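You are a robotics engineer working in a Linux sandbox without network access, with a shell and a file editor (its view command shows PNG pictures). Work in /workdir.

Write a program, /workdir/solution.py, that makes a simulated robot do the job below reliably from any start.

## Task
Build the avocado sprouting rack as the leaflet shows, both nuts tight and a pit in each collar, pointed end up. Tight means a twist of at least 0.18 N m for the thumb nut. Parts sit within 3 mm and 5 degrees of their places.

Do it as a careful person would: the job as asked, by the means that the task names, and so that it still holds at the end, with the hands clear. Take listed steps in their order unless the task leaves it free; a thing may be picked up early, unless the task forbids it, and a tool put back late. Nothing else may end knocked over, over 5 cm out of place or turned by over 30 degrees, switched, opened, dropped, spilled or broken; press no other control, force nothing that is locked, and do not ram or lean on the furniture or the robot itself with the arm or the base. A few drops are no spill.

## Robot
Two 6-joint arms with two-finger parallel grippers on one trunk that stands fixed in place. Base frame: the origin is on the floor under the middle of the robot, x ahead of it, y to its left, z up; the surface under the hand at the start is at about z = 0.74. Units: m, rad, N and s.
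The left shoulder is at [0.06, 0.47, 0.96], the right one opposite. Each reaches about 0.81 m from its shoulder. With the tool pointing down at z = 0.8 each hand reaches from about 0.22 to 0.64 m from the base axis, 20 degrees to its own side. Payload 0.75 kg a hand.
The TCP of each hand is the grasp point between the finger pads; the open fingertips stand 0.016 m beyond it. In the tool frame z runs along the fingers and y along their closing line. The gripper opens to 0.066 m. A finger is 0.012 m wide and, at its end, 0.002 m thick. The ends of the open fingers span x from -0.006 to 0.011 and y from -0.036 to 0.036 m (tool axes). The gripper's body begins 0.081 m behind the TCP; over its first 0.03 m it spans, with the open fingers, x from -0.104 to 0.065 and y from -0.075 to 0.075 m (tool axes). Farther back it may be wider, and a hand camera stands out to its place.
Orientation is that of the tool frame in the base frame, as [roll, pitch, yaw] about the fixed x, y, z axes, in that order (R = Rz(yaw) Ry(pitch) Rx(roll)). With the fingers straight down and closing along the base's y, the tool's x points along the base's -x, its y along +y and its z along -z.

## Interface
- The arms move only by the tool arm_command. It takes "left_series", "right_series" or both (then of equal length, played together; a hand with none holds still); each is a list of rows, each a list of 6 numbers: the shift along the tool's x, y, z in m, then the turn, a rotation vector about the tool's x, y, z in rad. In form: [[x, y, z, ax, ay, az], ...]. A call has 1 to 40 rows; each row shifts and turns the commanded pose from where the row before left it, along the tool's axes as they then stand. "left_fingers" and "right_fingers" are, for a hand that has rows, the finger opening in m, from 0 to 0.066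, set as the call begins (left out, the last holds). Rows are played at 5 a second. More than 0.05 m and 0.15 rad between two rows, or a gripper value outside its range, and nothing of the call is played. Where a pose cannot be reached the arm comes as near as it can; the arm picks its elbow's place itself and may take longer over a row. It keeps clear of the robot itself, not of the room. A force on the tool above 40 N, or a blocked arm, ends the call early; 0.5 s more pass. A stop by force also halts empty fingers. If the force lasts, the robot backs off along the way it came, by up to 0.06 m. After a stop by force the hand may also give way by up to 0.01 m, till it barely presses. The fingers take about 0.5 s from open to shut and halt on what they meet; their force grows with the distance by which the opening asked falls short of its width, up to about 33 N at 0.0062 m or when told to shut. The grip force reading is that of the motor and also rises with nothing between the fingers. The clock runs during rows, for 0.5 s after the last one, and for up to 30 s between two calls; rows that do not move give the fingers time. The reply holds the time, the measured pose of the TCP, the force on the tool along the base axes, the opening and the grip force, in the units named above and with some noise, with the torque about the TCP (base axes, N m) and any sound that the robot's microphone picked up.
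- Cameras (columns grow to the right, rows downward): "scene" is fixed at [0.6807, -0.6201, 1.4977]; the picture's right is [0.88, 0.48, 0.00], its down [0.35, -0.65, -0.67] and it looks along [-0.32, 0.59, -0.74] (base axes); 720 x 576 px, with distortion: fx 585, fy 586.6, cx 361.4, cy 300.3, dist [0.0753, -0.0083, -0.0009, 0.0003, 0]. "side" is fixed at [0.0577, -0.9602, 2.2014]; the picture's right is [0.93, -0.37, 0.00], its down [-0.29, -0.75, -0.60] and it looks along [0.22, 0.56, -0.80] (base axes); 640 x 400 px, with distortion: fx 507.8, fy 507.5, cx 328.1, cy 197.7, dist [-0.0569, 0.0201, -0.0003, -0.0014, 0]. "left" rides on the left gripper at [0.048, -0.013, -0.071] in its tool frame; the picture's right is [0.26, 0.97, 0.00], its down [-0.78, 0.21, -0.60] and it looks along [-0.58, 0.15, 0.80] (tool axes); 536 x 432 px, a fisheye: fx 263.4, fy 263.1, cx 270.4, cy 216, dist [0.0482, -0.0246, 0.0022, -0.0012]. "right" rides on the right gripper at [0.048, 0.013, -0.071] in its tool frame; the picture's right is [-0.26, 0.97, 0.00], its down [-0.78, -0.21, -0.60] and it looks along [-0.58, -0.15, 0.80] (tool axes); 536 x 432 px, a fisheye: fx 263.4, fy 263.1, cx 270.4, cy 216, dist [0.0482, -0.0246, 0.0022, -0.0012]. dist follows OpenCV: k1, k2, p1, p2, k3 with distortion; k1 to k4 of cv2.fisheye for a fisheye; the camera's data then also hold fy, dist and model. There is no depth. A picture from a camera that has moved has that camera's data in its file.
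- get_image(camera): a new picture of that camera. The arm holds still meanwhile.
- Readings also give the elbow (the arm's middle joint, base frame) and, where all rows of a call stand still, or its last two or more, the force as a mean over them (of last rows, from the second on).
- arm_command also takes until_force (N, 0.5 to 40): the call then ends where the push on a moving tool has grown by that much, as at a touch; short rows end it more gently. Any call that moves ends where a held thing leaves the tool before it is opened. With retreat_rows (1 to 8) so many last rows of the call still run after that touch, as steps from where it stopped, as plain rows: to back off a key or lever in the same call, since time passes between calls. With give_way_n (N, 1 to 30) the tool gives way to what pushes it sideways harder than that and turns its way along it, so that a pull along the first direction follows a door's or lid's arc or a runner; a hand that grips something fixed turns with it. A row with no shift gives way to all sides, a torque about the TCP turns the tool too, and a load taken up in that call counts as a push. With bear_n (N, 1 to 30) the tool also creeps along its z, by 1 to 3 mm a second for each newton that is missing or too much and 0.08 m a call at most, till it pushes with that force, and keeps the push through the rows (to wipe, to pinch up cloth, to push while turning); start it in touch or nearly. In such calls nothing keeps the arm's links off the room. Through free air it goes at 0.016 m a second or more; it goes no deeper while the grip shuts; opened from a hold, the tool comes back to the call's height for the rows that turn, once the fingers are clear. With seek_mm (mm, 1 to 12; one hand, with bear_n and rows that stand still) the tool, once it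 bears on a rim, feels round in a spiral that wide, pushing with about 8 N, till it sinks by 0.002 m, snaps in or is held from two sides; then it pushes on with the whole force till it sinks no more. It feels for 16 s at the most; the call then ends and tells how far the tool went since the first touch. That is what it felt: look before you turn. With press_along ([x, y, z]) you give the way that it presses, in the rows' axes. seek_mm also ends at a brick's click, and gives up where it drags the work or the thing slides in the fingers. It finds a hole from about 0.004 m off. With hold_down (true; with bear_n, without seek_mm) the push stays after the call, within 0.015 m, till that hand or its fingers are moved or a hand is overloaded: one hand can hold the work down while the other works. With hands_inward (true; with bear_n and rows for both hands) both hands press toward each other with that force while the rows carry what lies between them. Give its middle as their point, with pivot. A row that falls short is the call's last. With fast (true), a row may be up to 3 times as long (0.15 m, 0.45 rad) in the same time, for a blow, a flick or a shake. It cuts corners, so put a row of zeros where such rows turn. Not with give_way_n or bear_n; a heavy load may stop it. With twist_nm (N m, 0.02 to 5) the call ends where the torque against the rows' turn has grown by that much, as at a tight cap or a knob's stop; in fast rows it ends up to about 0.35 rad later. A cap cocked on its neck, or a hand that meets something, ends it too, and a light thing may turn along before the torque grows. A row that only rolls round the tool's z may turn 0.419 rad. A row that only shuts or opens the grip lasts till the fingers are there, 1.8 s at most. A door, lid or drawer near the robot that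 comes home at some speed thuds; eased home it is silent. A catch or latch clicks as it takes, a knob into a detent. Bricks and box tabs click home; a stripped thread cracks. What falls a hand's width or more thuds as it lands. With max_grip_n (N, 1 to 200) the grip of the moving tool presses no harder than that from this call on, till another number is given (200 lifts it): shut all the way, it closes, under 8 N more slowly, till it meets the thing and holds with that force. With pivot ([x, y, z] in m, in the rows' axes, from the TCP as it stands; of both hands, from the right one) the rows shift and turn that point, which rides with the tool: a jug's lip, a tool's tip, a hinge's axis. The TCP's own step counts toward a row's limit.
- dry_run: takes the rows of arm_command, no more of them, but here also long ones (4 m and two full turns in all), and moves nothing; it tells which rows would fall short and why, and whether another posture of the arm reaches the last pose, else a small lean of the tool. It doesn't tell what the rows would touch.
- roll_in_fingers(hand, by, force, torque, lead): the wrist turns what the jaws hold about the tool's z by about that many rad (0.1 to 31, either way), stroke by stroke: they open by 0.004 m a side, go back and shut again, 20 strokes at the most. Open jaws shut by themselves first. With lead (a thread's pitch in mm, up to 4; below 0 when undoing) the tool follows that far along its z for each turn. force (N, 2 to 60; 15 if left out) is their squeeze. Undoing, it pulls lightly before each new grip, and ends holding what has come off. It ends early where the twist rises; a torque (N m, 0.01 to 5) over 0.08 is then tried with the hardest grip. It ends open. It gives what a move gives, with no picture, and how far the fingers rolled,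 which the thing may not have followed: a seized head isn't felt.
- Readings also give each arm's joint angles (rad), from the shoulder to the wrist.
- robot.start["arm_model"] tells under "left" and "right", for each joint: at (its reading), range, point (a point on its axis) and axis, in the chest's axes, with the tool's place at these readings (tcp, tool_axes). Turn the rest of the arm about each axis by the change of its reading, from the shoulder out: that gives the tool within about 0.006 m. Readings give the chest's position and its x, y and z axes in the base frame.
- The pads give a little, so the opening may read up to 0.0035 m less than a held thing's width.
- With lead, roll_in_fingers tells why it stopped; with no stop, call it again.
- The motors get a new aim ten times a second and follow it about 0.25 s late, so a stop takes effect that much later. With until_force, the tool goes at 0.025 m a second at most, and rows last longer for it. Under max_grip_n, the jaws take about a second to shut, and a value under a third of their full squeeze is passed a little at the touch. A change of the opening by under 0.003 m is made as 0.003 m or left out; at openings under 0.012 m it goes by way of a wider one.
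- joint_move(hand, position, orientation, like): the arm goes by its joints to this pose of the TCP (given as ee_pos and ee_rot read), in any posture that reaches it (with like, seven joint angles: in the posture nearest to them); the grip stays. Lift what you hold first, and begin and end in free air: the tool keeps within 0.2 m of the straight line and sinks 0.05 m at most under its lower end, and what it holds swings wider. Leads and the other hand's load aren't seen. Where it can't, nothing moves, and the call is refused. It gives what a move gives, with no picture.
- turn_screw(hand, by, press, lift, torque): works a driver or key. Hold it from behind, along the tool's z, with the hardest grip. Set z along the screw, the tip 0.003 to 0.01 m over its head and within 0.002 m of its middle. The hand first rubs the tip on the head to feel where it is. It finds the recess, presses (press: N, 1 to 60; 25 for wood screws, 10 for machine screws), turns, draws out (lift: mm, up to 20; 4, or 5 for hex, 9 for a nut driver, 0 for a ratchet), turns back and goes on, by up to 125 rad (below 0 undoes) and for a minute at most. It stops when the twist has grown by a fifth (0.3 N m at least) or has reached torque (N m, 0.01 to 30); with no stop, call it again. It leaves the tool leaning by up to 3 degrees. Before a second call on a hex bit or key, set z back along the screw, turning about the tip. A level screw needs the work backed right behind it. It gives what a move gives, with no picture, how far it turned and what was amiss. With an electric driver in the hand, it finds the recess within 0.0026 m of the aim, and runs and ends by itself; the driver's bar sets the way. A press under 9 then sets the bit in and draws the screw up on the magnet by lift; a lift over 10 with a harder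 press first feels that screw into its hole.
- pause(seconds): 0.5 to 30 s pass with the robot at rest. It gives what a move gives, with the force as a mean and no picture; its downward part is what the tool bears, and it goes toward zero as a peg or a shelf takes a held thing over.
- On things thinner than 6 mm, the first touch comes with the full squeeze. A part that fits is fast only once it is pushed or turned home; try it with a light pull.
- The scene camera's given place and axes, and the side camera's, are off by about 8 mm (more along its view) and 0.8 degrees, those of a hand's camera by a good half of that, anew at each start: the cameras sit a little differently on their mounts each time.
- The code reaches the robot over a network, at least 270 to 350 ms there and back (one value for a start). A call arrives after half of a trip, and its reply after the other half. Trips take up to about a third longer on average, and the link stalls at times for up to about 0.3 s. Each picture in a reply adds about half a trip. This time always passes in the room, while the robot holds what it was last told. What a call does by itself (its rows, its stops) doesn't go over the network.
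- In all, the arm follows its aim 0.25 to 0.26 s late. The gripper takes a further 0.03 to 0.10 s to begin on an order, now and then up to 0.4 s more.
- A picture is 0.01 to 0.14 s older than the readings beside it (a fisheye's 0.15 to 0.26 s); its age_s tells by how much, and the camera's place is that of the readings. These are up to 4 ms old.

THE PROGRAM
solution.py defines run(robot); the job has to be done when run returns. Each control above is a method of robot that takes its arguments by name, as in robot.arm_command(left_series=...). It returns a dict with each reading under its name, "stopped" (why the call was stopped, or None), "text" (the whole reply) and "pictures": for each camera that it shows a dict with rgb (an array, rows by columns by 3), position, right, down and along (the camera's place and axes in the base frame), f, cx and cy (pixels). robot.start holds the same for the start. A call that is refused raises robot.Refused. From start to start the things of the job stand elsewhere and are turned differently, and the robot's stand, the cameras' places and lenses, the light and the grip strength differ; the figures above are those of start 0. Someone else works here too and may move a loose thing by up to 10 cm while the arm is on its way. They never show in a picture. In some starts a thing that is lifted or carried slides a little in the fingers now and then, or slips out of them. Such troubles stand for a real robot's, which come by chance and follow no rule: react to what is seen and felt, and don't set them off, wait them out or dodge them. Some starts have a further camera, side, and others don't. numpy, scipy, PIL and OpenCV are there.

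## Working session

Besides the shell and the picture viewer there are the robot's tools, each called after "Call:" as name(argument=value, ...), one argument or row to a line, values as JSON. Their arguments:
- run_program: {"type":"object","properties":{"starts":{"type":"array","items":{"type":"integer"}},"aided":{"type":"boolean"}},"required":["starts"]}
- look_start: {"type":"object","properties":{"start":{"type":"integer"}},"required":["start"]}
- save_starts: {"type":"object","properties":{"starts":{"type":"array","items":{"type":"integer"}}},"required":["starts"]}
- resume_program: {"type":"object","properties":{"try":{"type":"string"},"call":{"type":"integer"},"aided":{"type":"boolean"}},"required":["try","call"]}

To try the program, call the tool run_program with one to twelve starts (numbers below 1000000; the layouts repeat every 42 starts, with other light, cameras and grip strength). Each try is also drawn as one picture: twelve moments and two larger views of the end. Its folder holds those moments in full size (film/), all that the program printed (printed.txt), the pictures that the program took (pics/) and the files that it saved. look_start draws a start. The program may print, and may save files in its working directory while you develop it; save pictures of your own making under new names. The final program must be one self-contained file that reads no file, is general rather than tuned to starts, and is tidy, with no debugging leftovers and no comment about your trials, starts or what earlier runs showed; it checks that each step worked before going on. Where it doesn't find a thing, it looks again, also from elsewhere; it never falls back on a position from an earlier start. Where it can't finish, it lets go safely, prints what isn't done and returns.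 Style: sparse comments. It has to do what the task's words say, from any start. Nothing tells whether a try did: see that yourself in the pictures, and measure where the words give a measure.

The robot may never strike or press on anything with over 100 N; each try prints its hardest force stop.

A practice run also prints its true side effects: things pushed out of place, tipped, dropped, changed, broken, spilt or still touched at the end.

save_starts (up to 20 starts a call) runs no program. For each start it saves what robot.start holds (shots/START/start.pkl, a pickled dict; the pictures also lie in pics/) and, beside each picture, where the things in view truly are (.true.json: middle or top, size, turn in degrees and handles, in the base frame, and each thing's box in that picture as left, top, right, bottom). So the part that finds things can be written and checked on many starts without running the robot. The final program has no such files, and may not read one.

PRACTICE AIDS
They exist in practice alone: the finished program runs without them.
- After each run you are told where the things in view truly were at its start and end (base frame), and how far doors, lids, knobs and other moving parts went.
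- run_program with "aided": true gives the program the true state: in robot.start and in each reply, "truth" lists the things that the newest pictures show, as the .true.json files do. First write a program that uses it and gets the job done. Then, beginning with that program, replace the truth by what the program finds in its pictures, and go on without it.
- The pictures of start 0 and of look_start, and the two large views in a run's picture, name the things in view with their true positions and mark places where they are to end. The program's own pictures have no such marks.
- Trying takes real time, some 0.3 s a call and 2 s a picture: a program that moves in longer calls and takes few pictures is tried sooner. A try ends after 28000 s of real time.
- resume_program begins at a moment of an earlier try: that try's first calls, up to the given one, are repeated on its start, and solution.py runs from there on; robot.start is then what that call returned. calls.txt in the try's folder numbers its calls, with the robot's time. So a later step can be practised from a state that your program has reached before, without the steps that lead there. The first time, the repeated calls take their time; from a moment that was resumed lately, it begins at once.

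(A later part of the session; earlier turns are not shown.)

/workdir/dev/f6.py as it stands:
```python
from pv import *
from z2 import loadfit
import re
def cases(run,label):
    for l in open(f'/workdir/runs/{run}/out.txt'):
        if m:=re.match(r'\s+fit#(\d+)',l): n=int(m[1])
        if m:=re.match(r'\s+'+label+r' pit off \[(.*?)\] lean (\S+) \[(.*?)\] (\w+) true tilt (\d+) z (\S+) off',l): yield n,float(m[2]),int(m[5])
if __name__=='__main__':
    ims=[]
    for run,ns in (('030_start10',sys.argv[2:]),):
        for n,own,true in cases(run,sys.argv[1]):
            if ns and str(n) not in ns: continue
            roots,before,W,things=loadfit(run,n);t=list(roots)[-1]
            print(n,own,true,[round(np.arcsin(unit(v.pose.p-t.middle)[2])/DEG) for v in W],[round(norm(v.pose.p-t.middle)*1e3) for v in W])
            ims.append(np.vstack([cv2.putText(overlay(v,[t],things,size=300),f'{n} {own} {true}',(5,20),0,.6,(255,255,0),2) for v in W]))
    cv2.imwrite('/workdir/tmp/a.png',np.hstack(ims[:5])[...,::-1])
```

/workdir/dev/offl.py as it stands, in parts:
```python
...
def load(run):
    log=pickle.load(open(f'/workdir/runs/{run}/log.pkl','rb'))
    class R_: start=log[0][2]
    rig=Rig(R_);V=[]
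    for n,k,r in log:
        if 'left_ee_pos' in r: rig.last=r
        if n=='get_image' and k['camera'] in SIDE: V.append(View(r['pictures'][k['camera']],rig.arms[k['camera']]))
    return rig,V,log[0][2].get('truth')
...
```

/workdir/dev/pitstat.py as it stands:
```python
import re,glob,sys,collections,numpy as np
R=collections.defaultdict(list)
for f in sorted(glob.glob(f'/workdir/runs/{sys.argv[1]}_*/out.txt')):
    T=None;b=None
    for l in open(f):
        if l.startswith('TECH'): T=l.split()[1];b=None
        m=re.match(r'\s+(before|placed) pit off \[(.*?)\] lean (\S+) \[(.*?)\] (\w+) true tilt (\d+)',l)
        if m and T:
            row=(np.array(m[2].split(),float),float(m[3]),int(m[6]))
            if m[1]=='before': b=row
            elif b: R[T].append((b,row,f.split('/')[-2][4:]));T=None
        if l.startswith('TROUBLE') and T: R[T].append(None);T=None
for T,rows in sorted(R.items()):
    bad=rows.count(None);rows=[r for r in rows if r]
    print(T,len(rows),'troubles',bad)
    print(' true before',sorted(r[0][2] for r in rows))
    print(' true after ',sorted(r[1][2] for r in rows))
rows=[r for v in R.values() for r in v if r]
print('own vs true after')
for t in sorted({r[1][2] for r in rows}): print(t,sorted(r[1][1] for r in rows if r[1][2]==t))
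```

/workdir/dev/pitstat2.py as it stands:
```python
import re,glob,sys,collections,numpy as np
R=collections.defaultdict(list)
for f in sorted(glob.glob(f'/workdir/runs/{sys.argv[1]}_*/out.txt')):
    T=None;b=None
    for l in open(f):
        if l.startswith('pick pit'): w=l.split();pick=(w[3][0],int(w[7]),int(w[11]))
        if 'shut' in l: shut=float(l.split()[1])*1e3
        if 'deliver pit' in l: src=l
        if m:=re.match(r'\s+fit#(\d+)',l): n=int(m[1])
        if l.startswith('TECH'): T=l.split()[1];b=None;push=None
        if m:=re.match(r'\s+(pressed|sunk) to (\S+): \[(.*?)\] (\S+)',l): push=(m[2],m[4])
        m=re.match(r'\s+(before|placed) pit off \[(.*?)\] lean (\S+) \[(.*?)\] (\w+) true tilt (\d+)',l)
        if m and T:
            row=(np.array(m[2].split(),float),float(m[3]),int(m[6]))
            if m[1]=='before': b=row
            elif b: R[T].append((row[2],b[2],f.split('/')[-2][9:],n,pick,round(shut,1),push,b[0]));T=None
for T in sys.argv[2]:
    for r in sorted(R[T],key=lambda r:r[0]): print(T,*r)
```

```bash
cd /workdir; python3 dev/pitstat2.py 030 CD | cut -c1-120; python3 dev/pitstat.py 030 | head -12
```

```text
C 0 0 19 1678 ('r', 10, 10) 33.3 ('-6', '5.2') [ 0.5 -0.8  0.5]
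C 1 1 0 1094 ('r', 0, 3) 33.8 ('-2', '9.3') [ 0.  -0.5  0.5]
C 1 1 10 958 ('r', 0, 4) 33.7 ('-2', '6.6') [-0.7  0.1 -0.2]
C 1 1 10 1219 ('r', 0, 1) 34.4 ('-4', '8.3') [-0.5  0.1  0.2]
C 1 1 12 948 ('r', 0, 1) 34.2 ('-4', '8.3') [ 0.4 -0.6  0.8]
C 1 1 6 852 ('l', 0, 1) 34.3 ('-4', '7.3') [-0.2 -0.7  0.3]
C 1 4 8 1448 ('r', 20, 7) 33.9 ('-2', '5.2') [ 0.9 -0.9  0.1]
C 1 1 9 1172 ('r', 0, 5) 33.3 ('-6', '8.8') [ 0.1 -0.   1.3]
C 2 1 0 872 ('l', 0, 1) 34.2 ('-4', '8.7') [-0.6 -0.6 -0.1]
C 2 1 1 1228 ('l', 10, 6) 33.2 ('-2', '7.8') [-0.5 -0.6  0.3]
C 2 2 10 1147 ('r', 0, 7) 33.7 ('-4', '5.2') [ 0.5 -0.9  0.9]
C 2 1 17 876 ('r', 20, 5) 34.5 ('-6', '7.3') [ 0.6 -0.5 -0.1]
C 2 2 6 1145 ('l', 0, 2) 34.2 ('-2', '5.1') [-0.2 -0.9  0.5]
C 2 2 8 1685 ('r', 10, 8) 34.2 ('-2', '7.0') [ 0.5 -0.9  0.4]
C 3 3 0 1185 ('r', 10, 4) 33.8 ('-4', '6.1') [ 1.  -0.7  0.3]
C 3 3 0 1398 ('l', 0, 4) 34.2 ('-4', '10.3') [-0.3 -0.5  0.6]
C 3 3 1 761 ('r', 0, 2) 33.4 ('-2', '8.0') [0.2 0.4 0.3]
C 3 3 8 1033 ('r', 0, 8) 34.4 ('-4', '7.0') [-0.4 -0.7  0.4]
C 4 4 1 1018 ('r', 0, 5) 33.9 ('-4', '10.5') [ 0.1 -0.7  1. ]
C 4 4 12 1063 ('r', 0, 5) 34.7 ('-2', '5.9') [ 0.8 -0.5  0.7]
C 4 4 15 1458 ('r', 10, 2) 34.7 ('-2', '5.2') [ 0.3 -0.8 -0. ]
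C 4 4 2 1121 ('l', 20, 4) 34.2 ('-6', '6.0') [ 0.2 -0.2 -0.5]
C 4 4 2 1220 ('l', 0, 6) 34.1 ('-4', '8.8') [-0.   0.2 -0.9]
C 5 5 6 953 ('r', 0, 7) 34.2 ('-2', '9.8') [ 0.1 -0.6  0.8]
C 5 5 8 1380 ('r', 20, 8) 34.2 ('-6', '5.3') [ 0.8 -1.   0.3]
C 5 5 9 1040 ('r', 10, 3) 34.3 ('-4', '5.1') [ 1.  -0.9  1.1]
C 5 4 9 1409 ('r', 20, 3) 33.3 ('-6', '4.1') [ 1.2 -0.8  1.1]
C 6 4 19 1366 ('r', 25, 7) 33.7 ('-6', '6.3') [ 1.3 -0.9  0.5]
C 6 6 4 1099 ('l', 25, 13) 34.0 ('-4', '6.1') [-0.9 -1.8  0.1]
C 6 5 8 1070 ('l', 30, 1) 34.7 ('-6', '5.2') [ 0.1  0.1 -0. ]
C 7 4 1 860 ('r', 0, 5) 34.5 ('-6', '6.4') [-0.  -0.6  0.5]
C 7 3 19 1436 ('r', 25, 9) 34.3 ('-6', '1.7') [ 0.4 -0.5  0.8]
C 7 7 2 1460 ('l', 10, 14) 33.8 ('-6', '6.9') [-0.9 -0.2 -0.2]
C 8 7 10 748 ('l', 25, 0) 34.4 ('-6', '3.1') [-1.  -1.3 -0.5]
C 8 6 15 1104 ('r', 25, 10) 33.9 ('-6', '6.8') [ 0.3 -0.8 -0.7]
C 8 7 2 869 ('l', 20, 1) 34.6 ('-6', '7.3') [-0.  -1.8 -0.4]
C 9 3 15 1539 ('r', 10, 8) 34.3 ('-6', '9.2') [-0.  -0.9  0.6]
C 9 7 2 1580 ('l', 0, 7) 33.8 ('-2', '8.5') [-0.6 -0.9  0.1]
C 10 5 15 1139 ('r', 25, 6) 33.9 ('-6', '6.7') [ 0.  -1.2  0.1]
C 10 5 19 898 ('r', 20, 5) 34.0 ('-6', '4.8') [ 0.5 -1.1 -0.2]
C 15 13 1 1354 ('r', 0, 7) 34.5 ('-4', '9.5') [ 1.  -0.6  1.4]
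C 17 7 4 971 ('l', 10, 1) 34.4 ('-4', '9.6') [-1.1 -1.1 -0.3]
C 26 8 19 1082 ('l', 30, 1) 34.7 ('-6', '5.7') [-1.1 -1.  -0. ]
C 30 3 17 930 ('l', 0, 5) 34.8 ('-6', '6.3') [-0.6 -0.4  0.6]
D 1 1 12 1213 ('r', 0, 6) 34.4 ('-6', '10.1') [-0.  -1.   1.1]
D 1 1 9 1132 ('r', 0, 0) 34.7 ('-6', '12.3') [ 0.1 -0.7  1.3]
D 2 1 12 893 ('r', 0, 0) 34.7 ('-2', '5.1') [0.2 0.1 0.2]
D 2 2 19 1777 ('r', 0, 5) 33.7 ('-4', '5.8') [-0.2 -0.7  0.9]
D 2 1 4 1183 ('l', 10, 2) 34.8 ('-4', '7.6') [-0.  -1.   0.7]
D 3 3 0 1289 ('r', 0, 1) 34.2 ('-2', '5.6') [ 0.3 -0.7  0.7]
D 3 3 1 1132 ('r', 0, 8) 34.3 ('-2', '8.2') [-0.1 -0.7  0.2]
D 3 2 10 713 ('l', 10, 1) 34.2 ('-4', '6.7') [-0.5 -0.6 -0. ]
D 3 2 10 887 ('r', 10, 5) 34.4 ('-6', '7.7') [ 0.  -0.6  0.1]
D 3 3 17 803 ('l', 10, 7) 34.5 ('-2', '6.5') [-0.4 -0.1 -0.8]
D 3 2 2 834 ('l', 10, 1) 34.6 ('-4', '9.0') [-0.5 -0.6  0.4]
D 3 2 6 778 ('l', 0, 1) 34.4 ('-2', '7.8') [-0.5 -0.2 -0. ]
D 3 2 9 1442 ('r', 10, 2) 33.6 ('-6', '10.3') [ 0.5 -0.8  0.9]
D 4 4 0 806 ('l', 10, 1) 33.8 ('-4', '7.3') [-0.6 -0.6 -0. ]
D 4 3 0 1139 ('r', 0, 4) 33.8 ('-4', '8.0') [ 0.5 -0.6  0.3]
D 4 4 15 1172 ('r', 25, 6) 34.3 ('-2', '5.1') [ 0.2 -0.6 -0.3]
D 4 2 19 1141 ('r', 0, 3) 34.3 ('-4', '6.7') [ 0.2 -0.6  1.2]
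D 4 5 2 1301 ('l', 20, 12) 34.6 ('-4', '5.7') [-0.7 -0.6 -0.6]
D 4 3 4 1416 ('r', 20, 4) 34.4 ('-4', '8.9') [ 1.1 -1.4  1. ]
D 4 3 8 1240 ('r', 10, 6) 33.6 ('-2', '7.1') [ 0.3 -1.1  1.2]
D 4 3 8 1551 ('r', 0, 6) 33.9 ('-4', '8.8') [ 0.2 -0.7  0.5]
D 5 5 1 1277 ('r', 0, 5) 33.7 ('-2', '6.7') [-0.1 -0.7 -0. ]
D 5 5 10 1297 ('r', 0, 1) 33.7 ('-4', '6.4') [ 1.1 -0.4  0.2]
D 5 5 15 1317 ('r', 20, 10) 34.3 ('-6', '5.5') [-0.5 -0.3 -0.8]
D 5 4 19 1331 ('r', 20, 6) 34.3 ('-4', '5.2') [ 0.4 -1.4  0.5]
D 5 5 6 1029 ('r', 0, 8) 34.3 ('-4', '9.5') [0.8 0.3 0.3]
D 5 4 8 1177 ('r', 10, 5) 33.3 ('-4', '7.1') [ 0.5 -0.8  0.9]
D 5 3 9 931 ('l', 20, 9) 33.9 ('-6', '4.7') [-1.2 -0.1 -0. ]
D 6 2 1 894 ('l', 10, 1) 34.5 ('-6', '2.9') [-0.4 -0.   1. ]
D 6 5 2 1417 ('r', 25, 5) 33.9 ('-6', '2.8') [ 0.3 -0.9  0.3]
D 6 6 6 1109 ('r', 0, 2) 34.4 ('-6', '8.8') [0.2 0.9 0.3]
D 7 4 19 1603 ('r', 25, 9) 33.7 ('-6', '3.2') [ 0.9 -0.3  0.7]
D 7 3 8 1524 ('r', 10, 9) 33.6 ('-4', '7.9') [ 0.6 -1.2  1.2]
D 9 1 0 974 ('l', 10, 5) 33.5 ('-2', '6.1') [ 0.5 -0.2  2.1]
D 9 6 10 1025 ('r', 0, 5) 34.0 ('-6', '5.2') [ 0.7 -0.1 -0.1]
D 9 5 19 929 ('r', 10, 7) 33.3 ('-6', '5.8') [ 0.6 -0.6  0.1]
D 10 4 15 1590 ('r', 20, 9) 33.5 ('-6', '5.7') [-0.1 -0.3 -0.3]
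D 10 8 2 1547 ('l', 0, 6) 33.9 ('-4', '5.2') [-0.3  0.  -0.4]
D 10 5 8 906 ('r', 10, 3) 34.7 ('-6', '3.2') [ 0.4 -0.6  0.4]
D 11 4 15 1022 ('r', 25, 11) 34.3 ('-4', '5.3') [ 0.5 -0.4  0.1]
D 12 6 4 910 ('l', 25, 1) 34.8 ('-6', '7.0') [-0.4 -0.5 -0. ]
D 14 7 2 1023 ('l', 30, 1) 34.6 ('-6', '1.8') [0.3 1.  1.4]
D 15 10 19 1400 ('r', 25, 6) 34.0 ('-4', '5.2') [ 1.  -0.4  0.5]
D 36 10 4 1283 ('l', 25, 9) 33.3 ('-4', '7.2') [-0.  -0.8  1.2]
A 47 troubles 1
 true before [1, 1, 1, 1, 2, 2, 2, 2, 2, 2, 2, 2, 2, 2, 2, 3, 3, 3, 3, 3, 3, 3, 3, 3, 3, 3, 4, 4, 4, 4, 4, 4, 4, 4, 4, 4, 4, 4, 4, 4, 4, 5, 5, 5, 6, 8, 12]
 true after  [1, 1, 2, 2, 2, 2, 2, 2, 2, 3, 3, 3, 4, 4, 4, 5, 5, 5, 5, 5, 5, 6, 6, 6, 6, 6, 6, 7, 7, 7, 8, 8, 8, 8, 9, 9, 9, 10, 10, 12, 14, 15, 16, 17, 17, 19, 20]
B 44 troubles 3
 true before [0, 0, 0, 1, 1, 1, 1, 1, 2, 2, 2, 2, 2, 2, 2, 2, 2, 2, 3, 3, 3, 3, 3, 3, 3, 3, 3, 3, 3, 3, 3, 3, 3, 3, 4, 4, 4, 4, 4, 5, 5, 6, 7, 9]
 true after  [1, 1, 2, 2, 2, 3, 3, 3, 3, 3, 4, 4, 4, 4, 4, 5, 5, 6, 6, 6, 7, 7, 7, 7, 8, 8, 8, 8, 9, 9, 10, 10, 10, 10, 11, 12, 12, 13, 14, 14, 14, 17, 20, 20]
C 44 troubles 1
 true before [0, 1, 1, 1, 1, 1, 1, 1, 1, 1, 2, 2, 2, 3, 3, 3, 3, 3, 3, 3, 4, 4, 4, 4, 4, 4, 4, 4, 4, 5, 5, 5, 5, 5, 5, 6, 6, 7, 7, 7, 7, 7, 8, 13]
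 true after  [0, 1, 1, 1, 1, 1, 1, 1, 2, 2, 2, 2, 2, 2, 3, 3, 3, 3, 4, 4, 4, 4, 4, 5, 5, 5, 5, 6, 6, 6, 7, 7, 7, 8, 8, 8, 9, 9, 10, 10, 15, 17, 26, 30]
D 44 troubles 2
 true before [1, 1, 1, 1, 1, 2, 2, 2, 2, 2, 2, 2, 2, 3, 3, 3, 3, 3, 3, 3, 3, 3, 4, 4, 4, 4, 4, 4, 4, 5, 5, 5, 5, 5, 5, 5, 5, 6, 6, 6, 7, 8, 10, 10]
 true after  [1, 1, 2, 2, 2, 3, 3, 3, 3, 3, 3, 3, 3, 4, 4, 4, 4, 4, 4, 4, 4, 5, 5, 5, 5, 5, 5, 5, 6, 6, 6, 7, 7, 9, 9, 9, 10, 10, 10, 11, 12, 14, 15, 36]
```

```bash
cd /workdir; python3 dev/pitstat2.py 030 AB | awk '{print}' | grep -E ", (20|25|30|35), " | cut -c1-120; python3 - <<'E'
import json,glob
f=glob.glob('/workdir/shots/1/**/*scene*.true.json',recursive=True)[0]
T=json.load(open(f));T=T['things'] if isinstance(T,dict) else T
for t in T:
    if 'avocado' in t['name'] or 'collar' in t['name']: print(t)
E
```

```text
A 4 3 19 1631 ('r', 25, 7) 34.0 ('-2', '4.3') [ 1.2 -0.7  0.3]
A 4 2 2 955 ('l', 30, 9) 34.2 ('-2', '2.6') [-0.1  0.   0.2]
A 5 4 12 1167 ('r', 20, 5) 33.8 ('-2', '3.4') [ 1.1 -0.   0.3]
A 5 4 2 1386 ('r', 20, 4) 34.6 ('-2', '5.6') [-0.3 -0.5  0.1]
A 6 4 0 833 ('l', 25, 1) 34.6 ('-0', '1.5') [-1.  -0.8  0. ]
A 6 3 12 981 ('l', 30, 1) 34.7 ('-2', '3.2') [-1.2 -1.2 -0.4]
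A 7 3 17 836 ('l', 20, 0) 34.5 ('-2', '1.8') [0.7 0.4 0.3]
A 7 4 4 935 ('l', 35, 1) 34.4 ('-2', '5.9') [-0.7  0.1 -0.4]
A 7 5 8 1209 ('r', 20, 4) 34.4 ('-2', '6.8') [ 1.2 -0.5 -0.1]
A 9 3 19 1486 ('r', 30, 7) 34.0 ('-0', '2.6') [-0.2  0.6  0.9]
A 10 3 17 994 ('l', 35, 0) 34.6 ('-2', '1.8') [0.3 0.3 0. ]
A 12 4 8 1344 ('r', 20, 0) 34.4 ('-2', '2.5') [0.1 0.4 0.8]
A 14 5 15 1356 ('l', 35, 1) 34.7 ('-2', '2.8') [ 1.  -0.   2.1]
A 15 1 15 1233 ('r', 20, 8) 34.7 ('-2', '-0.4') [-0.7 -0.2  1.7]
A 16 5 15 986 ('r', 25, 2) 34.3 ('-2', '1.1') [-1.1 -0.7  1. ]
A 17 4 9 904 ('l', 20, 1) 34.7 ('-2', '2.3') [0.4 1.3 1.7]
A 19 3 4 1067 ('l', 25, 12) 34.0 ('-2', '-0.3') [ 0.2 -0.2  2.3]
B 2 5 15 1400 ('l', 35, 7) 34.3 None [-0.7 -0.2  2.6]
B 2 3 2 1506 ('r', 20, 6) 33.9 None [ 0.8 -1.2  0.6]
B 3 2 4 1146 ('r', 20, 5) 33.3 None [ 0.2 -0.6  1.1]
B 4 3 19 978 ('r', 20, 7) 34.7 None [ 0.7 -0.3  1.4]
B 5 3 12 1120 ('r', 20, 5) 34.2 None [-0.4 -0.4  1.6]
B 6 3 2 922 ('r', 30, 8) 33.9 None [ 0.1 -0.8  2.4]
B 7 7 1 1202 ('l', 20, 5) 34.1 None [-0.2 -1.4  2.8]
B 7 2 19 1244 ('r', 25, 0) 34.7 None [ 0.4 -0.1  1.4]
B 8 9 10 840 ('l', 35, 1) 34.4 None [-0.7 -1.   3.2]
B 9 3 6 896 ('l', 25, 1) 34.0 None [-0.1 -0.5  1.6]
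B 13 6 15 1077 ('r', 25, 9) 33.1 None [-1.1 -0.1  5.3]
B 14 4 8 1411 ('r', 20, 5) 33.9 None [-0.4 -0.1  2.8]
B 17 5 2 1266 ('l', 20, 5) 34.2 None [-0.1 -0.9  3.9]
B 20 2 2 1076 ('l', 30, 9) 34.1 None [ 1.1 -0.4  3.2]
B 20 1 9 982 ('l', 30, 1) 34.3 None [ 1.9 -1.3  4. ]
{'name': 'yellow pit collar', 'centre': [0.483, 0.181, 0.754], 'size': [0.056, 0.056, 0.02], 'yaw': 1.0, 'tilt': 0, 'foot_top_z': [0.744, 0.764], 'box': [176, 342, 214, 377]}
{'name': 'avocado pit', 'centre': [0.328, 0.264, 0.766], 'size': [0.036, 0.036, 0.045], 'yaw': 1.0, 'tilt': 0, 'foot_top_z': [0.744, 0.789], 'box': [163, 455, 192, 484]}
{'name': 'blue pit collar', 'centre': [0.319, 0.179, 0.754], 'size': [0.056, 0.056, 0.02], 'yaw': 1.0, 'tilt': 0, 'foot_top_z': [0.744, 0.764], 'box': [218, 425, 259, 466]}
{'name': 'avocado pit', 'centre': [0.403, 0.265, 0.766], 'size': [0.036, 0.036, 0.045], 'yaw': 1.0, 'tilt': 0, 'foot_top_z': [0.744, 0.789], 'box': [145, 412, 172, 439]}
{'name': 'white pit collar', 'centre': [0.584, 0.185, 0.754], 'size': [0.056, 0.056, 0.02], 'yaw': 64.0, 'tilt': 0, 'foot_top_z': [0.744, 0.764], 'box': [157, 305, 188, 330]}
{'name': 'avocado pit', 'centre': [0.478, 0.266, 0.766], 'size': [0.036, 0.036, 0.045], 'yaw': 1.0, 'tilt': 0, 'foot_top_z': [0.744, 0.789], 'box': [128, 373, 155, 399]}
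{'name': 'red pit collar', 'centre': [0.401, 0.18, 0.754], 'size': [0.056, 0.056, 0.02], 'yaw': 1.0, 'tilt': 0, 'foot_top_z': [0.744, 0.764], 'box': [196, 382, 235, 420]}
{'name': 'avocado pit', 'centre': [0.553, 0.267, 0.766], 'size': [0.036, 0.036, 0.045], 'yaw': 1.0, 'tilt': 0, 'foot_top_z': [0.744, 0.789]}
```

```bash
cd /workdir; grep -n -A42 "pick pit by left cost.* tilt 25" runs/030_start10/out.txt | head -60 | cut -c1-200; cat dev/z2.py dev/f8.py
```

```text
691:pick pit by left cost 4.1 tilt 25 heading 30 lean 0
692-    route right level 0.135 slack 19 rows 26 ways (0, 0)
693-    route left level 0.135 slack 9 rows 35 ways (0, 0)
694-      fit#716 pit 0.81/94/0.94 [0.0 -1.1 1.4] [0.0 0.3 -0.6]
695-      settled 0 [0.9 0.6 1.4]
696-      settled 1 [ 0.4  0.  -0.1]
697-    shut 0.0344 14.0
698-  deliver pit by left to [408. -56. 869.] cost 3.1 seat
699-    route left level 0.19 slack 11 rows 39 ways (0, 0)
700-    route right level 0.135 slack 15 rows 25 ways (0, 0)
701-      align 2.5 0.61/801 [ 0.1 -0.8 -0.1] [-0.   0.   0.5] [0.2 0.3 0.1]
702-      align 3.0 0.58/476 [ 1.  -1.  -1.1] [ 0.  -0.1 -0.4] [-0.  -0.4 -0.1]
703-      fit#725 white 0.64/323/0.94 [-0.2 0.3 0.1] [-0.1 -0.2 -0.3] | pit 0.77/131/0.79 [0.0 0.1 -0.6] [1.5 1.7 0.3]
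704-TECH C
705-      settled 1 [-0.8  0.1 -1.6]
706-      align 2.5 0.54/666 [ 0.1  0.1 -0.4] [-0.  0. -0.] [-0.  -0.4 -0.1]
707-      align 3.0 0.61/339 [ 1.2 -1.2 -1.2] [-0.   0.1 -0.4] [ 0.  -0.3 -0.4]
708-      fit#729 white 0.61/235/0.84 [-0.2 0.0 -0.1] [0.3 0.6 0.5] | pit 0.70/120/0.77 [-0.2 -0.1 0.0] [-0.6 0.9 -0.1]
709-      settled 7 [ 0.  -0.2 -0.1]
710-    pressed to -2: [ 0.2 -0.1  0. ] 0.9
711-    pressed to -4: [ 0.6 -0.6 -0.1] 3.4
712-    pressed to -6: [ 0.7 -0.8  0.3] 3.1
713-      align 2.5 0.45/620 [ 0.4 -0.1 -0.1] [0. 0. 0.] [ 0.  -0.3 -0.4]
714-      align 3.0 0.58/319 [ 1.5 -1.3 -0.9] [ 0.1  0.3 -0.8] [ 0.3 -0.3 -0.4]
715-      fit#743 white 0.57/206/0.85 [1.0 -0.6 0.1] [0.4 0.2 -0.6] | pit 0.67/103/0.75 [-0.5 0.9 0.4] [-0.4 -1.8 0.2]
716-  before pit off [-1.  -1.3 -0.5] lean 2.3 [-0.7 -2.2] holds true tilt 7 z 0.889 off [-1.  1.] its tilt 0
717-      align 2.5 0.59/750 [-0.7  0.3  0.5] [-0. -0. -0.] [ 0.3 -0.3 -0.4]
718-      align 3.0 0.60/368 [ 1.4 -1.4 -1.8] [-0.2  0.1 -0.3] [-0.2 -0.   0.1]
719-      fit#748 white 0.62/224/0.87 [-0.4 0.1 -0.1] [-0.4 -0.7 0.1] | pit 0.62/144/0.85 [-1.6 0.6 -1.0] [-1.9 -1.3 -2.5]
720-  placed pit off [-0.1 -0.6 -1.4] lean 2.3 [-1.6 -1.6] holds true tilt 8 z 0.889 off [-1.  1.] its tilt 0
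721---- checkpoint 748 t=1656.8 real=2192
722-pick pit by left cost 1.9 tilt 0 heading -16 lean 1
723-    route right level 0.135 slack 13 rows 25 ways (0, 0)
724-    route left level 0.19 slack 3 rows 23 ways (0, 0)
725-      fit#751 pit 0.86/76/0.93 [0.6 -0.8 0.5] [-0.0 -0.0 0.1]
726-      settled 0 [-1.5  1.1 -0.1]
727-      settled 1 [-0.  -0.6 -0.1]
728-    shut 0.0346 14.2
729-  deliver pit by left to [434.  73. 868.] cost 2.3 seat
730-    route left level 0.135 slack 9 rows 26 ways (0, 0)
731-    route right level 0.135 slack 17 rows 29 ways (0, 0)
732-    route right level 0.135 slack 12 rows 43 ways (0, 1)
733-      align 2.5 0.66/807 [2.2 0.2 0.4] [ 0.  -0.  -0.4] [-0.2 -0.   0.1]
from offl import *
import sol,glob,os
def loadfit(run,n):
    roots,before,W,things=undump(f'/workdir/runs/{run}/ov/{n}.pkl')
    for v in W: v.rgb=v.rgb.astype(np.float32)
    return roots,before,W,things
if __name__=='__main__':
  for run in sys.argv[1:]:
    for n in sorted(int(os.path.basename(f)[:-4]) for f in glob.glob(f'/workdir/runs/{run}/ov/*.pkl')):
        roots,before,W,things=loadfit(run,n)
        if len(W)!=2 or W[0].hand==W[1].hand: continue
        job=undump(sorted(glob.glob(f'/workdir/runs/{run}/ck/*.pkl'))[0])
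        t=list(roots)[-1];out=[]
        big=[x for x in things if x.kind=='base' or x.kind=='rail' and x.seat]
        for v in W:
            v.pose=job.arms[v.hand].errors.camera(v.q)
        keep={x:x.pose for x in big}
        for v in W:
            for x in big:
                x.pose=keep[x];root=spread(3,.4);search(x,[v],root,things);refine({x:root},[v],things)
                c=keep[x].inv@t.pose.p
                out.append(f'{x.kind[0]} {x.support:.2f}/{x.seen:3d} '+' '.join(f'{a:4.1f}' for a in (x.pose@c-t.pose.p)/MM));x.pose=keep[x]
        print(n,t.kind,' | '.join(out))
from f6 import *
def one(run):
    out=[];job=ck(run,100);on=False;fresh=False;seen=set()
    for l in open(f'/workdir/runs/{run}/out.txt'):
        if l.startswith('pick pit'): w=l.split();on=int(w[11])<=2;tilt=int(w[7]);row=[];hand=w[3];k=0
        if l.startswith(('EXTRA','  review')): break
        if on and (m:=re.match(r'\s+fit#(\d+) \w+ .*\| pit',l)) and m[1] not in seen:
            seen.add(m[1])
            roots,before,W,things=loadfit(run,int(m[1]));t=list(roots)[-1];c=list(roots)[0]
            if len(W)<2 or W[0].width>.06: continue
            for v in W[1:]: v.blocked=Thing('hand',gripper(34),v.blocked.pose)
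            tool=job.arms[hand].errors.tool(W[0].q);ball=t.pose@[0,0,.017]
            if not row: nominal=(tool.inv@before[t]).R
            R=tool.R@nominal;t.pose=Pose(ball-R@[0,0,.017],R)
            root=spread(.8,[8,8,.1],lever=t.pose.p-ball)
            search(t,W,root,things);refine({t:root},W,things)
            d=tool.R.T@np.cross(R[:,2],t.pose.R[:,2])/DEG;b=(tool.inv@(t.pose@[0,0,.022])-PAD)/MM
            row.append(f'({d[1]:4.1f},{np.hypot(d[0],d[2])*np.sign(d[0]):4.1f} {t.support:.2f} @{b[0]:.1f},{b[2]:.1f})')
        if on and (m:=re.match(r'\s+before pit.*true tilt (\d+)',l)): out.append((tilt,f'{run[9:]} {hand[0]} tilt {tilt} true {m[1]} '+' '.join(row)));on=False
    return out
if __name__=='__main__':
    from multiprocessing import Pool
    for r in sorted(sum(Pool(2).map(one,[os.path.basename(d) for d in sorted(glob.glob('/workdir/runs/030_*'))]),[])): print(r[1])
```

```bash
cd /workdir; grep -n -B32 -A6 "slid" runs/030_start17/out.txt | cut -c1-190 | head -70; echo ....; grep -n -B12 -A25 "slid" runs/030_start4/out.txt | cut -c1-190 | head -80
```

```text
148---- checkpoint 183 t=425.3 real=690
149-pick nut by right cost 4.9 tilt 0 heading 44 lean 0
150-    route left level 0.135 slack 3 rows 23 ways (0, 0)
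151-    route right level 0.135 slack 13 rows 10 ways (0, 0)
152-      fit#186 nut 0.77/96/0.79 [0.2 -0.6 0.3] [-0.1 0.1 -0.1]
153-      settled 0 [ 0.1 -0.2  0.6]
154-      settled 0 [0.1 0.1 1.5]
155-    shut 0.0248 13.8
156-  deliver nut by right to [313. -12. 743.] cost 4.6 spot lean 1
157-    route right level 0.135 slack 2 rows 28 ways (0, 0)
158-      fit#192 nut 0.67/76/0.16 [-0.6 -1.0 1.5] [-1.6 0.6 0.0]
159-      settled 1 [-0.1 -0.7  3.7]
160-    sunk to -2: [ 0.7 -0.   1.1] 4.8 [-0.1, 0.1, 5.6]
161-    sunk to -4: [1.2 0.8 1. ] 1.9 [-1.2, -4.4, 2.7]
162-      fit#200 nut 0.72/96/0.65 [2.7 2.3 0.9] [-2.8 0.8 -0.6]
163-  placed nut off [-1.9  3.   0.8] lean 2.9 [-2.7  1.2] holds 
164---- checkpoint 200 t=464.7 real=736
165-pick nut by left cost 0.3 tilt 0 heading -97 lean 3
166-    route right level 0.135 slack 15 rows 30 ways (0, 0)
167-    route left level 0.135 slack 16 rows 35 ways (0, 0)
168-      fit#203 nut 0.58/92/0.82 [0.7 -0.9 -0.7] [-0.1 0.0 0.1]
169-      settled 0 [-1.7 -0.   1. ]
170-      settled 3 [-0.7  0.1 -0.7]
171-    shut 0.0248 13.6
172-  deliver nut by left to [441. 183. 841.] cost 0.0 seat
173-    route left level 0.135 slack 5 rows 20 ways (0, 0)
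174-    route right level 0.135 slack 7 rows 37 ways (0, 0)
175-    route right level 0.135 slack 8 rows 40 ways (0, 0)
176-    route right level 0.135 slack 19 rows 35 ways (0, 0)
177-      align 2.5 0.69/396 [-0.4 -0.1  1.1] [-0.   0.  -0.1] [ 0.3 -0.2 -1.1]
178-      align 3.0 0.72/344 [1.7 3.  2. ] [-0.1  0.4 -0. ] [-0.3 -0.3 -0. ]
179-      fit#214 post 0.65/70/0.08 [-0.3 0.8 -0.1] [-0.2 -0.3 1.6] | nut 0.66/115/0.44 [1.0 -0.5 -6.3] [4.4 5.2 0.2]
180:   slid [ 0.0009  0.0036  0.0065 -0.1139  0.0363 -0.0018]
181---- checkpoint 214 t=509.4 real=785
182-  deliver nut by left to [440. 184. 842.] cost 0.0 seat
183-    route right level 0.135 slack 19 rows 34 ways (0, 0)
184-    route left level 0 slack 12 rows 3 ways (0, 0)
185-    route right level 0.135 slack 16 rows 37 ways (0, 0)
186-      align 2.5 0.58/422 [ 0.5 -0.2 -0.2] [ 0. -0.  0.] [-0.3 -0.3 -0. ]
--
1011-    route right level 0.135 slack 4 rows 21 ways (0, 1)
1012-    route right level 0.135 slack 5 rows 28 ways (0, 0)
1013-    route right level 0.135 slack 19 rows 19 ways (0, 0)
1014-    route right level 0.135 slack 19 rows 19 ways (0, 0)
1015-      align 2.5 0.57/832 [-0.5  2.6  1.9] [ 0.   0.  -1.2] [ 0.5 -0.7 -0.5]
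1016-      align 3.0 0.66/910 [-0.3 -0.7  0.4] [ 0.1 -0.1  0.6] [0.  1.6 1.1]
1017-      align 3.0 0.63/597 [-0.3 -0.8  0.9] [ 0.  -0.6  0.4] [0.  1.6 1.1]
1018-      align 3.0 0.62/650 [-0.8 -0.   0.3] [-0.3 -0.   0.3] [0.  1.6 1.1]
1019-      fit#1048 base 0.62/453/0.65 [-0.0 -0.0 0.0] [-0.0 -0.0 0.0]
1020-      align 2.5 0.57/812 [ 0. -0.  0.] [ 0. -0.  0.] [0.  1.6 1.1]
1021-      align 3.0 0.66/908 [-1.5 -1.   0.6] [ 0.1 -0.1  0.6] [0.1 1.2 0.9]
1022-      fit#1048 vase 0.69/46/0.68 [0.8 0.3 -0.0] [0.1 0.0 0.2] | yellow 0.70/94/0.36 [-1.4 1.9 0.9] [4.4 0.9 0.0]
1023-  review yellow off [ 0.6 -0.2  1. ] lean 4.7 [4.7 0.2] ASKEW true tilt 0 z 0.868 off [ 1. -1.] its tilt 0
1024-      align 2.5 0.57/791 [ 0. -0. -0.] [-0.  0.  0.] [0.1 1.2 0.9]
1025-      align 3.0 0.62/655 [-0.6  0.8  0.3] [-0.3  0.   0.3] [0.1 1.  0.7]
1026-      align 3.0 0.67/838 [-0.1 -0.9  0.2] [ 0.1 -0.1  0.5] [0.1 1.  0.7]
1027-      align 3.0 0.60/740 [ 0.3  1.2 -0.3] [-0.  -0.2  0.4] [0.1 1.  0.7]
1028-      fit#1048 white 0.68/443/0.86 [0.0 -0.5 0.3] [0.2 0.1 0.1] | pit 0.70/212/0.86 [-0.1 -0.8 0.7] [-2.2 1.6 1.5]
1029-  review pit off [ 0.1 -0.3  0.2] lean 4.6 [-3.9  2.4] ASKEW true tilt 2 z 0.889 off [0. 0.] its tilt 0
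1030-      align 2.5 0.61/700 [-0.1  0.1  0.1] [ 0. -0. -0.] [0.1 1.  0.7]
1031-      align 3.0 0.65/785 [-0.4 -0.8 -0.1] [-0.  -0.1  0.4] [-0.   0.8  0.6]
1032-      align 3.0 0.61/702 [-0.3  1.1 -0.7] [-0.1 -0.3  0.5] [-0.   0.8  0.6]
1033-      fit#1048 blue 0.69/295/0.82 [0.1 -0.2 -0.0] [0.1 0.3 -0.9] | pit 0.70/136/0.84 [0.0 -0.6 0.3] [-1.7 -0.4 0.5]
1034-  review pit off [-0.2 -0.2  0.2] lean 4.0 [-4.  -0.6] ASKEW true tilt 4 z 0.889 off [0. 0.] its tilt 0
1035-      fit#1048 pit 0.52/42/0.84 [1.7 -0.9 0.3] [-0.1 -0.1 -0.0]
1036---- checkpoint 1048 t=2350.6 real=3253
1037-  deliver pit by left to [350.   3. 743.] cost 6.9 spot lean 0
1038-    route right level 0.135 slack 19 rows 24 ways (0, 0)
1039-    route left level 0.135 slack 0 rows 28 ways (0, 0)
1040-      fit#1051 pit 0.06/75/0.21 [-0.1 -0.5 0.1] [-0.1 -0.0 0.1]
....
1393-      settled 2 [ 0.2 -0.6 -0.9]
1394-    shut 0.0344 12.2
1395-  deliver pit by right to [481. -65. 863.] cost 2.5 seat
1396-    route right level 0.135 slack 6 rows 19 ways (0, 0)
1397-    route left level 0.135 slack 17 rows 31 ways (0, 0)
1398-    route left level 0.135 slack 12 rows 34 ways (0, 0)
1399-    route left level 0.135 slack 19 rows 42 ways (0, 1)
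1400-      align 2.5 0.67/796 [-0.8 -0.2  1. ] [ 0.   0.  -0.2] [-0.  -0.3 -0.2]
1401-      align 3.0 0.60/1055 [-0.7  1.1 -0.1] [-0.3 -0.1 -0.1] [-0.6 -0.4  0.7]
1402-      fit#1432 white 0.69/321/0.35 [0.1 -0.0 0.2] [0.2 0.1 -0.3] | pit 0.40/127/0.63 [-0.3 -0.8 -0.4] [2.4 -2.3 0.6]
1403-      fit#1432 white 0.69/325/0.34 [-0.0 0.0 0.1] [-0.0 -0.0 -0.2] | pit 0.53/119/0.65 [-0.8 -1.0 -0.3] [10.4 -10.5 -0.0]
1404-      fit#1432 white 0.69/324/0.34 [-0.0 -0.0 0.0] [0.0 0.0 -0.0] | pit 0.51/116/0.66 [-1.1 -1.2 -0.2] [11.5 -13.6 0.8]
1405:   slid [-0.0032  0.0025 -0.0005 -0.1666 -0.1972 -0.0004]
1406---- checkpoint 1432 t=3218.6 real=4128
1407-  deliver pit by right to [481. -65. 865.] cost 3.4 seat
1408-    route left level 0.135 slack 19 rows 42 ways (1, 0)
1409-    route right level 0.135 slack 11 rows 13 ways (0, 0)
1410-    route left level 0.135 slack 5 rows 34 ways (0, 0)
1411-      align 2.5 0.58/962 [ 1.5  1.  -0.5] [-0.   0.  -0.1] [-0.6 -0.4  0.7]
1412-      align 3.0 0.57/1072 [-1.8  0.3  0.2] [-0.2  0.1 -0.2] [0.7 0.4 0.2]
1413-      fit#1438 white 0.64/266/0.64 [0.4 0.4 0.1] [-0.1 0.3 0.5] | pit 0.64/114/0.65 [0.3 0.2 0.4] [-1.6 0.9 -0.3]
1414-TECH B
1415-      settled 1 [-0.5 -0.6 -1.2]
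1416-      align 2.5 0.54/853 [-0.  -0.1 -0. ] [0. 0. 0.] [0.7 0.4 0.2]
1417-      align 3.0 0.59/1040 [-2.1  0.5  0.4] [-0.3 -0.  -0.2] [0.5 0.3 0.1]
1418-      fit#1442 white 0.64/228/0.56 [0.2 -0.1 0.0] [-0.1 -0.1 -0.1] | pit 0.63/109/0.64 [0.2 -0.0 0.2] [-1.4 -0.4 -0.2]
1419-      settled 7 [-0.5  0.3  0.4]
1420-      align 2.5 0.53/829 [-0.1  0.1 -0.1] [0. 0. 0.] [0.5 0.3 0.1]
1421-      align 3.0 0.59/1036 [-2.1 -0.1  0.5] [-0.3 -0.2 -0.2] [0.3 0.3 0. ]
1422-      fit#1452 white 0.61/225/0.64 [0.1 0.0 -0.1] [0.2 -0.2 -0.3] | pit 0.69/100/0.58 [0.6 0.0 1.1] [-1.7 3.5 0.1]
1423-      settled 4 [-0.1  0.2 -0.1]
1424-      align 2.5 0.51/825 [0.3 0.3 0. ] [-0.  0. -0.] [0.3 0.3 0. ]
1425-      align 3.0 0.60/1027 [-2.2 -0.2  0.4] [-0.3 -0.1 -0.3] [0.5 0.4 0. ]
1426-      fit#1458 white 0.65/232/0.62 [0.5 0.3 0.3] [-0.2 -0.1 -0.0] | pit 0.58/95/0.65 [-0.5 0.4 -0.4] [-1.7 2.1 0.7]
1427-      settled 7 [1.3 1.7 1.3]
1428-      align 2.5 0.51/795 [-0.1  0.1 -0.1] [ 0. -0.  0.] [0.5 0.4 0. ]
1429-      align 3.0 0.57/1032 [-1.7  0.1  0.5] [-0.3  0.1 -0.3] [ 0.3  0.4 -0.1]
1430-      fit#1468 white 0.67/231/0.51 [1.1 1.0 0.0] [-0.0 0.1 0.5] | pit 0.60/97/0.66 [0.1 -0.1 0.3] [0.6 -0.7 0.4]
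```

```bash
cd /workdir; sed -n 985,1010p runs/030_start17/out.txt | cut -c1-190; sed -n 1040,1056p runs/030_start17/out.txt | cut -c1-190; echo ....; sed -n 1430,1500p runs/030_start4/out.txt | grep -v -E "align|route" | cut -c1-190
```

```text
      settled 0 [0.7 0.7 1.6]
      settled 1 [-0.3  0.2 -0.7]
    shut 0.0341 13.6
  deliver pit by left to [448. 130. 868.] cost 4.5 seat
    route left level 0.22 slack 2 rows 23 ways (0, 0)
    route right level 0.135 slack 16 rows 37 ways (0, 0)
      align 2.5 0.54/650 [0.4 0.  0. ] [0.  0.  0.2] [-0.3 -0.8 -0.9]
      align 3.0 0.64/889 [0.7 2.2 2.7] [ 0.3 -0.3 -0.3] [ 0.3 -0.6 -0.7]
      fit#1016 yellow 0.69/249/0.77 [0.2 -0.0 -0.0] [-0.5 0.2 -0.6] | pit 0.68/144/0.68 [-2.2 -1.5 -2.9] [-4.0 3.1 -0.5]
TECH A
      settled 2 [1.2 0.4 2.2]
      align 2.5 0.43/544 [-0.  -0.3  0.1] [-0.   0.   0.3] [ 0.3 -0.6 -0.7]
      align 3.0 0.65/878 [1.  2.5 2.4] [ 0.3 -0.2 -0.6] [ 0.5 -0.7 -0.5]
      fit#1022 yellow 0.70/239/0.78 [-0.0 -0.1 0.1] [0.0 0.0 -1.1] | pit 0.29/108/0.20 [0.3 0.6 -2.6] [0.3 0.2 0.1]
      fit#1022 yellow 0.70/239/0.79 [0.0 0.0 0.0] [-0.0 -0.0 -0.0] | pit 0.28/99/0.10 [0.8 1.2 -8.1] [8.1 -10.7 -0.1]
      fit#1022 yellow 0.70/241/0.78 [-0.0 -0.0 -0.0] [0.0 0.0 0.5] | pit 0.36/55/0.00 [-3.1 -1.7 -13.6] [1.9 -2.2 0.1]
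      settled 7 [1.5 0.9 0.4]
    sunk to -0: [1.  1.  5.6] -5.2 [-0.6, 1.6, 9.0]
    sunk to -2: [1.3 1.1 5.5] -0.3 [0.6, 2.2, 13.9]
      align 2.5 0.35/522 [ 0.3 -0.2  0.4] [-0.   0.  -0.2] [ 0.5 -0.7 -0.5]
      align 10.0 0.35/522 [ 0.3 -0.4  0.3] [-0.   0.  -0.3] [ 0.5 -0.7 -0.5]
      fit#1035 yellow 0.47/239/0.64 [1.5 -0.9 0.0] [0.3 -0.1 0.9] | pit 0.37/107/0.18 [0.9 0.9 -2.4] [0.4 -1.3 -0.5]
      fit#1035 yellow 0.48/239/0.63 [-0.0 0.0 -0.0] [-0.0 -0.1 -0.0] | pit 0.33/92/0.08 [-0.7 0.1 -6.8] [5.0 -4.8 -0.3]
      fit#1035 yellow 0.49/198/0.59 [0.0 0.0 -0.1] [-0.1 -0.0 -0.1] | pit 0.25/117/0.17 [10.3 8.7 -7.3] [1.3 -1.8 0.3]
TROUBLE the yellow collar is not where it should be
    route right level 0.26 slack 6 rows 34 ways (0, 1)
      fit#1051 pit 0.06/75/0.21 [-0.1 -0.5 0.1] [-0.1 -0.0 0.1]
      fit#1051 pit 0.07/75/0.22 [0.6 -1.5 -0.4] [-0.8 -0.5 0.0]
      fit#1051 pit 0.66/63/0.25 [-0.7 3.6 29.1] [-14.5 -5.4 0.6]
   slid [-0.0004 -0.0008 -0.0286 -0.0594  0.263  -0.0113]
--- checkpoint 1051 t=2367.1 real=3270
TROUBLE the pit cannot be set down as it is held
    route right level 0.26 slack -4 rows 31 ways (0, 0)
    route right level 0.26 slack -5 rows 35 ways (2, 2)
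   [#1057 arm_command] None ['right hand out of reach, approached as far as the arm can: row 33 (row 33: the arm would meet the other arm; short by 0.023 m and 0.0 rad)']
    route right level 0.135 slack 2 rows 18 ways (2, 2)
   [#1059 arm_command] None ['right hand out of reach, approached as far as the arm can: row 25 (row 25: the arm would meet the other arm; short by 0.025 m and 0.0 rad)']
    route right level 0.135 slack 2 rows 25 ways (2, 0)
    route right level 0.135 slack 19 rows 12 ways (0, 0)
      align 2.5 0.61/605 [-0.3 -0.6  0.4] [ 0.  -0.   0.4] [-0.   0.8  0.6]
      align 3.0 0.69/523 [ 0.4  0.1 -1.1] [-0.  -0.4 -0. ] [-0.2  0.2  0.8]
      align 3.0 0.60/715 [ 0.6  0.7 -0.8] [-0.  -0.2  0.3] [-0.2  0.2  0.8]
      align 3.0 0.62/782 [ 0.7  0.3 -0.5] [-0.2 -0.2 -0. ] [-0.2  0.2  0.8]
....
      fit#1468 white 0.67/231/0.51 [1.1 1.0 0.0] [-0.0 0.1 0.5] | pit 0.60/97/0.66 [0.1 -0.1 0.3] [0.6 -0.7 0.4]
  before pit off [-1.1  1.6  3.1] lean 1.2 [ 1.  -0.7] holds true tilt 1 z 0.891 off [1. 1.] its tilt 1
      fit#1473 white 0.70/257/0.64 [-0.8 -0.3 -0.3] [0.2 0.0 -0.6] | pit 0.79/121/0.79 [-3.2 -1.4 -0.2] [3.6 -9.5 -0.5]
  placed pit off [ 0.6 -1.9 -0.6] lean 10.1 [ 4.3 -9.1] ASKEW true tilt 12 z 0.888 off [-1.  0.] its tilt 0
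--- checkpoint 1473 t=3292.7 real=4266
pick pit by right cost 6.6 tilt 10 heading 25 lean 10
      fit#1476 pit 0.86/85/0.89 [-2.1 -1.2 1.0] [-0.0 -0.0 -1.0]
      settled 1 [0.7 0.1 1.8]
      settled 2 [ 0.4 -0.2 -0. ]
    shut 0.0348 12.7
  deliver pit by right to [483. -63. 865.] cost 3.9 seat
      fit#1488 white 0.65/325/0.32 [-1.3 -1.2 0.1] [0.0 -0.3 0.0] | pit 0.76/127/0.71 [-0.6 -0.1 -0.4] [-1.0 -0.2 0.6]
TECH A
      settled 1 [-0.8 -0.8  0.3]
      fit#1492 white 0.63/249/0.25 [-0.2 -0.2 0.1] [0.0 0.4 -0.6] | pit 0.74/124/0.66 [-0.4 -0.3 0.3] [-0.9 -0.1 0.1]
      settled 7 [ 0.6 -0.3  0.7]
    sunk to -0: [-0.5 -0.9  1.5] -0.8 [0.8, 0.6, 0.4]
    sunk to -2: [-0.4 -0.   0.8] -0.3 [-4.1, -3.8, 0.9]
      fit#1505 white 0.64/212/0.25 [-0.1 -0.2 0.1] [-0.1 0.1 -0.3] | pit 0.75/110/0.64 [-0.1 -0.1 0.1] [-0.3 -0.4 0.0]
    gap [-1.  -1.3  1. ]
  before pit off [ 1.1 -1.   1. ] lean 0.7 [-0.6 -0.4] holds true tilt 2 z 0.89 off [-1. -1.] its tilt 0
      fit#1510 white 0.71/250/0.37 [-0.0 0.0 -0.3] [0.2 -0.1 1.3] | pit 0.72/132/0.83 [-0.0 0.2 0.2] [-3.4 3.5 2.0]
  placed pit off [-0.  -0.1  0.2] lean 4.9 [-3.7  3.1] holds true tilt 2 z 0.889 off [0. 0.] its tilt 0
--- checkpoint 1510 t=3367.2 real=4362
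TROUBLE no hand can bring a pit to its place
      fit#1523 base 0.56/386/0.54 [-0.0 -0.0 0.0] [-0.0 0.0 0.0]
      fit#1523 blue 0.69/516/0.85 [0.1 0.0 0.1] [0.2 0.2 0.1] | pit 0.64/272/0.85 [0.7 0.5 -1.6] [1.5 1.7 -119.1]
  review pit off [ 0.6 -0.2 -0.2] lean 1.0 [ 0.4 -1. ] holds true tilt 4 z 0.889 off [ 0. -1.] its tilt 0
      fit#1523 white 0.75/489/0.84 [-0.1 -0.1 0.2] [-0.3 -0.4 -0.7] | pit 0.75/268/0.83 [-0.1 0.2 0.3] [-6.6 -4.9 -166.3]
  review pit off [-0.4 -0.1  0.2] lean 1.2 [0.1 1.2] holds true tilt 2 z 0.889 off [0. 0.] its tilt 0
      fit#1523 yellow 0.67/280/0.81 [-0.3 -0.2 0.2] [0.1 -0.7 -0.1] | pit 0.71/170/0.77 [-0.4 0.1 0.6] [3.0 0.5 0.9]
  review pit off [ 0.  -0.3  0.3] lean 1.5 [-0.1  1.5] holds true tilt 2 z 0.889 off [0. 0.] its tilt 0
```

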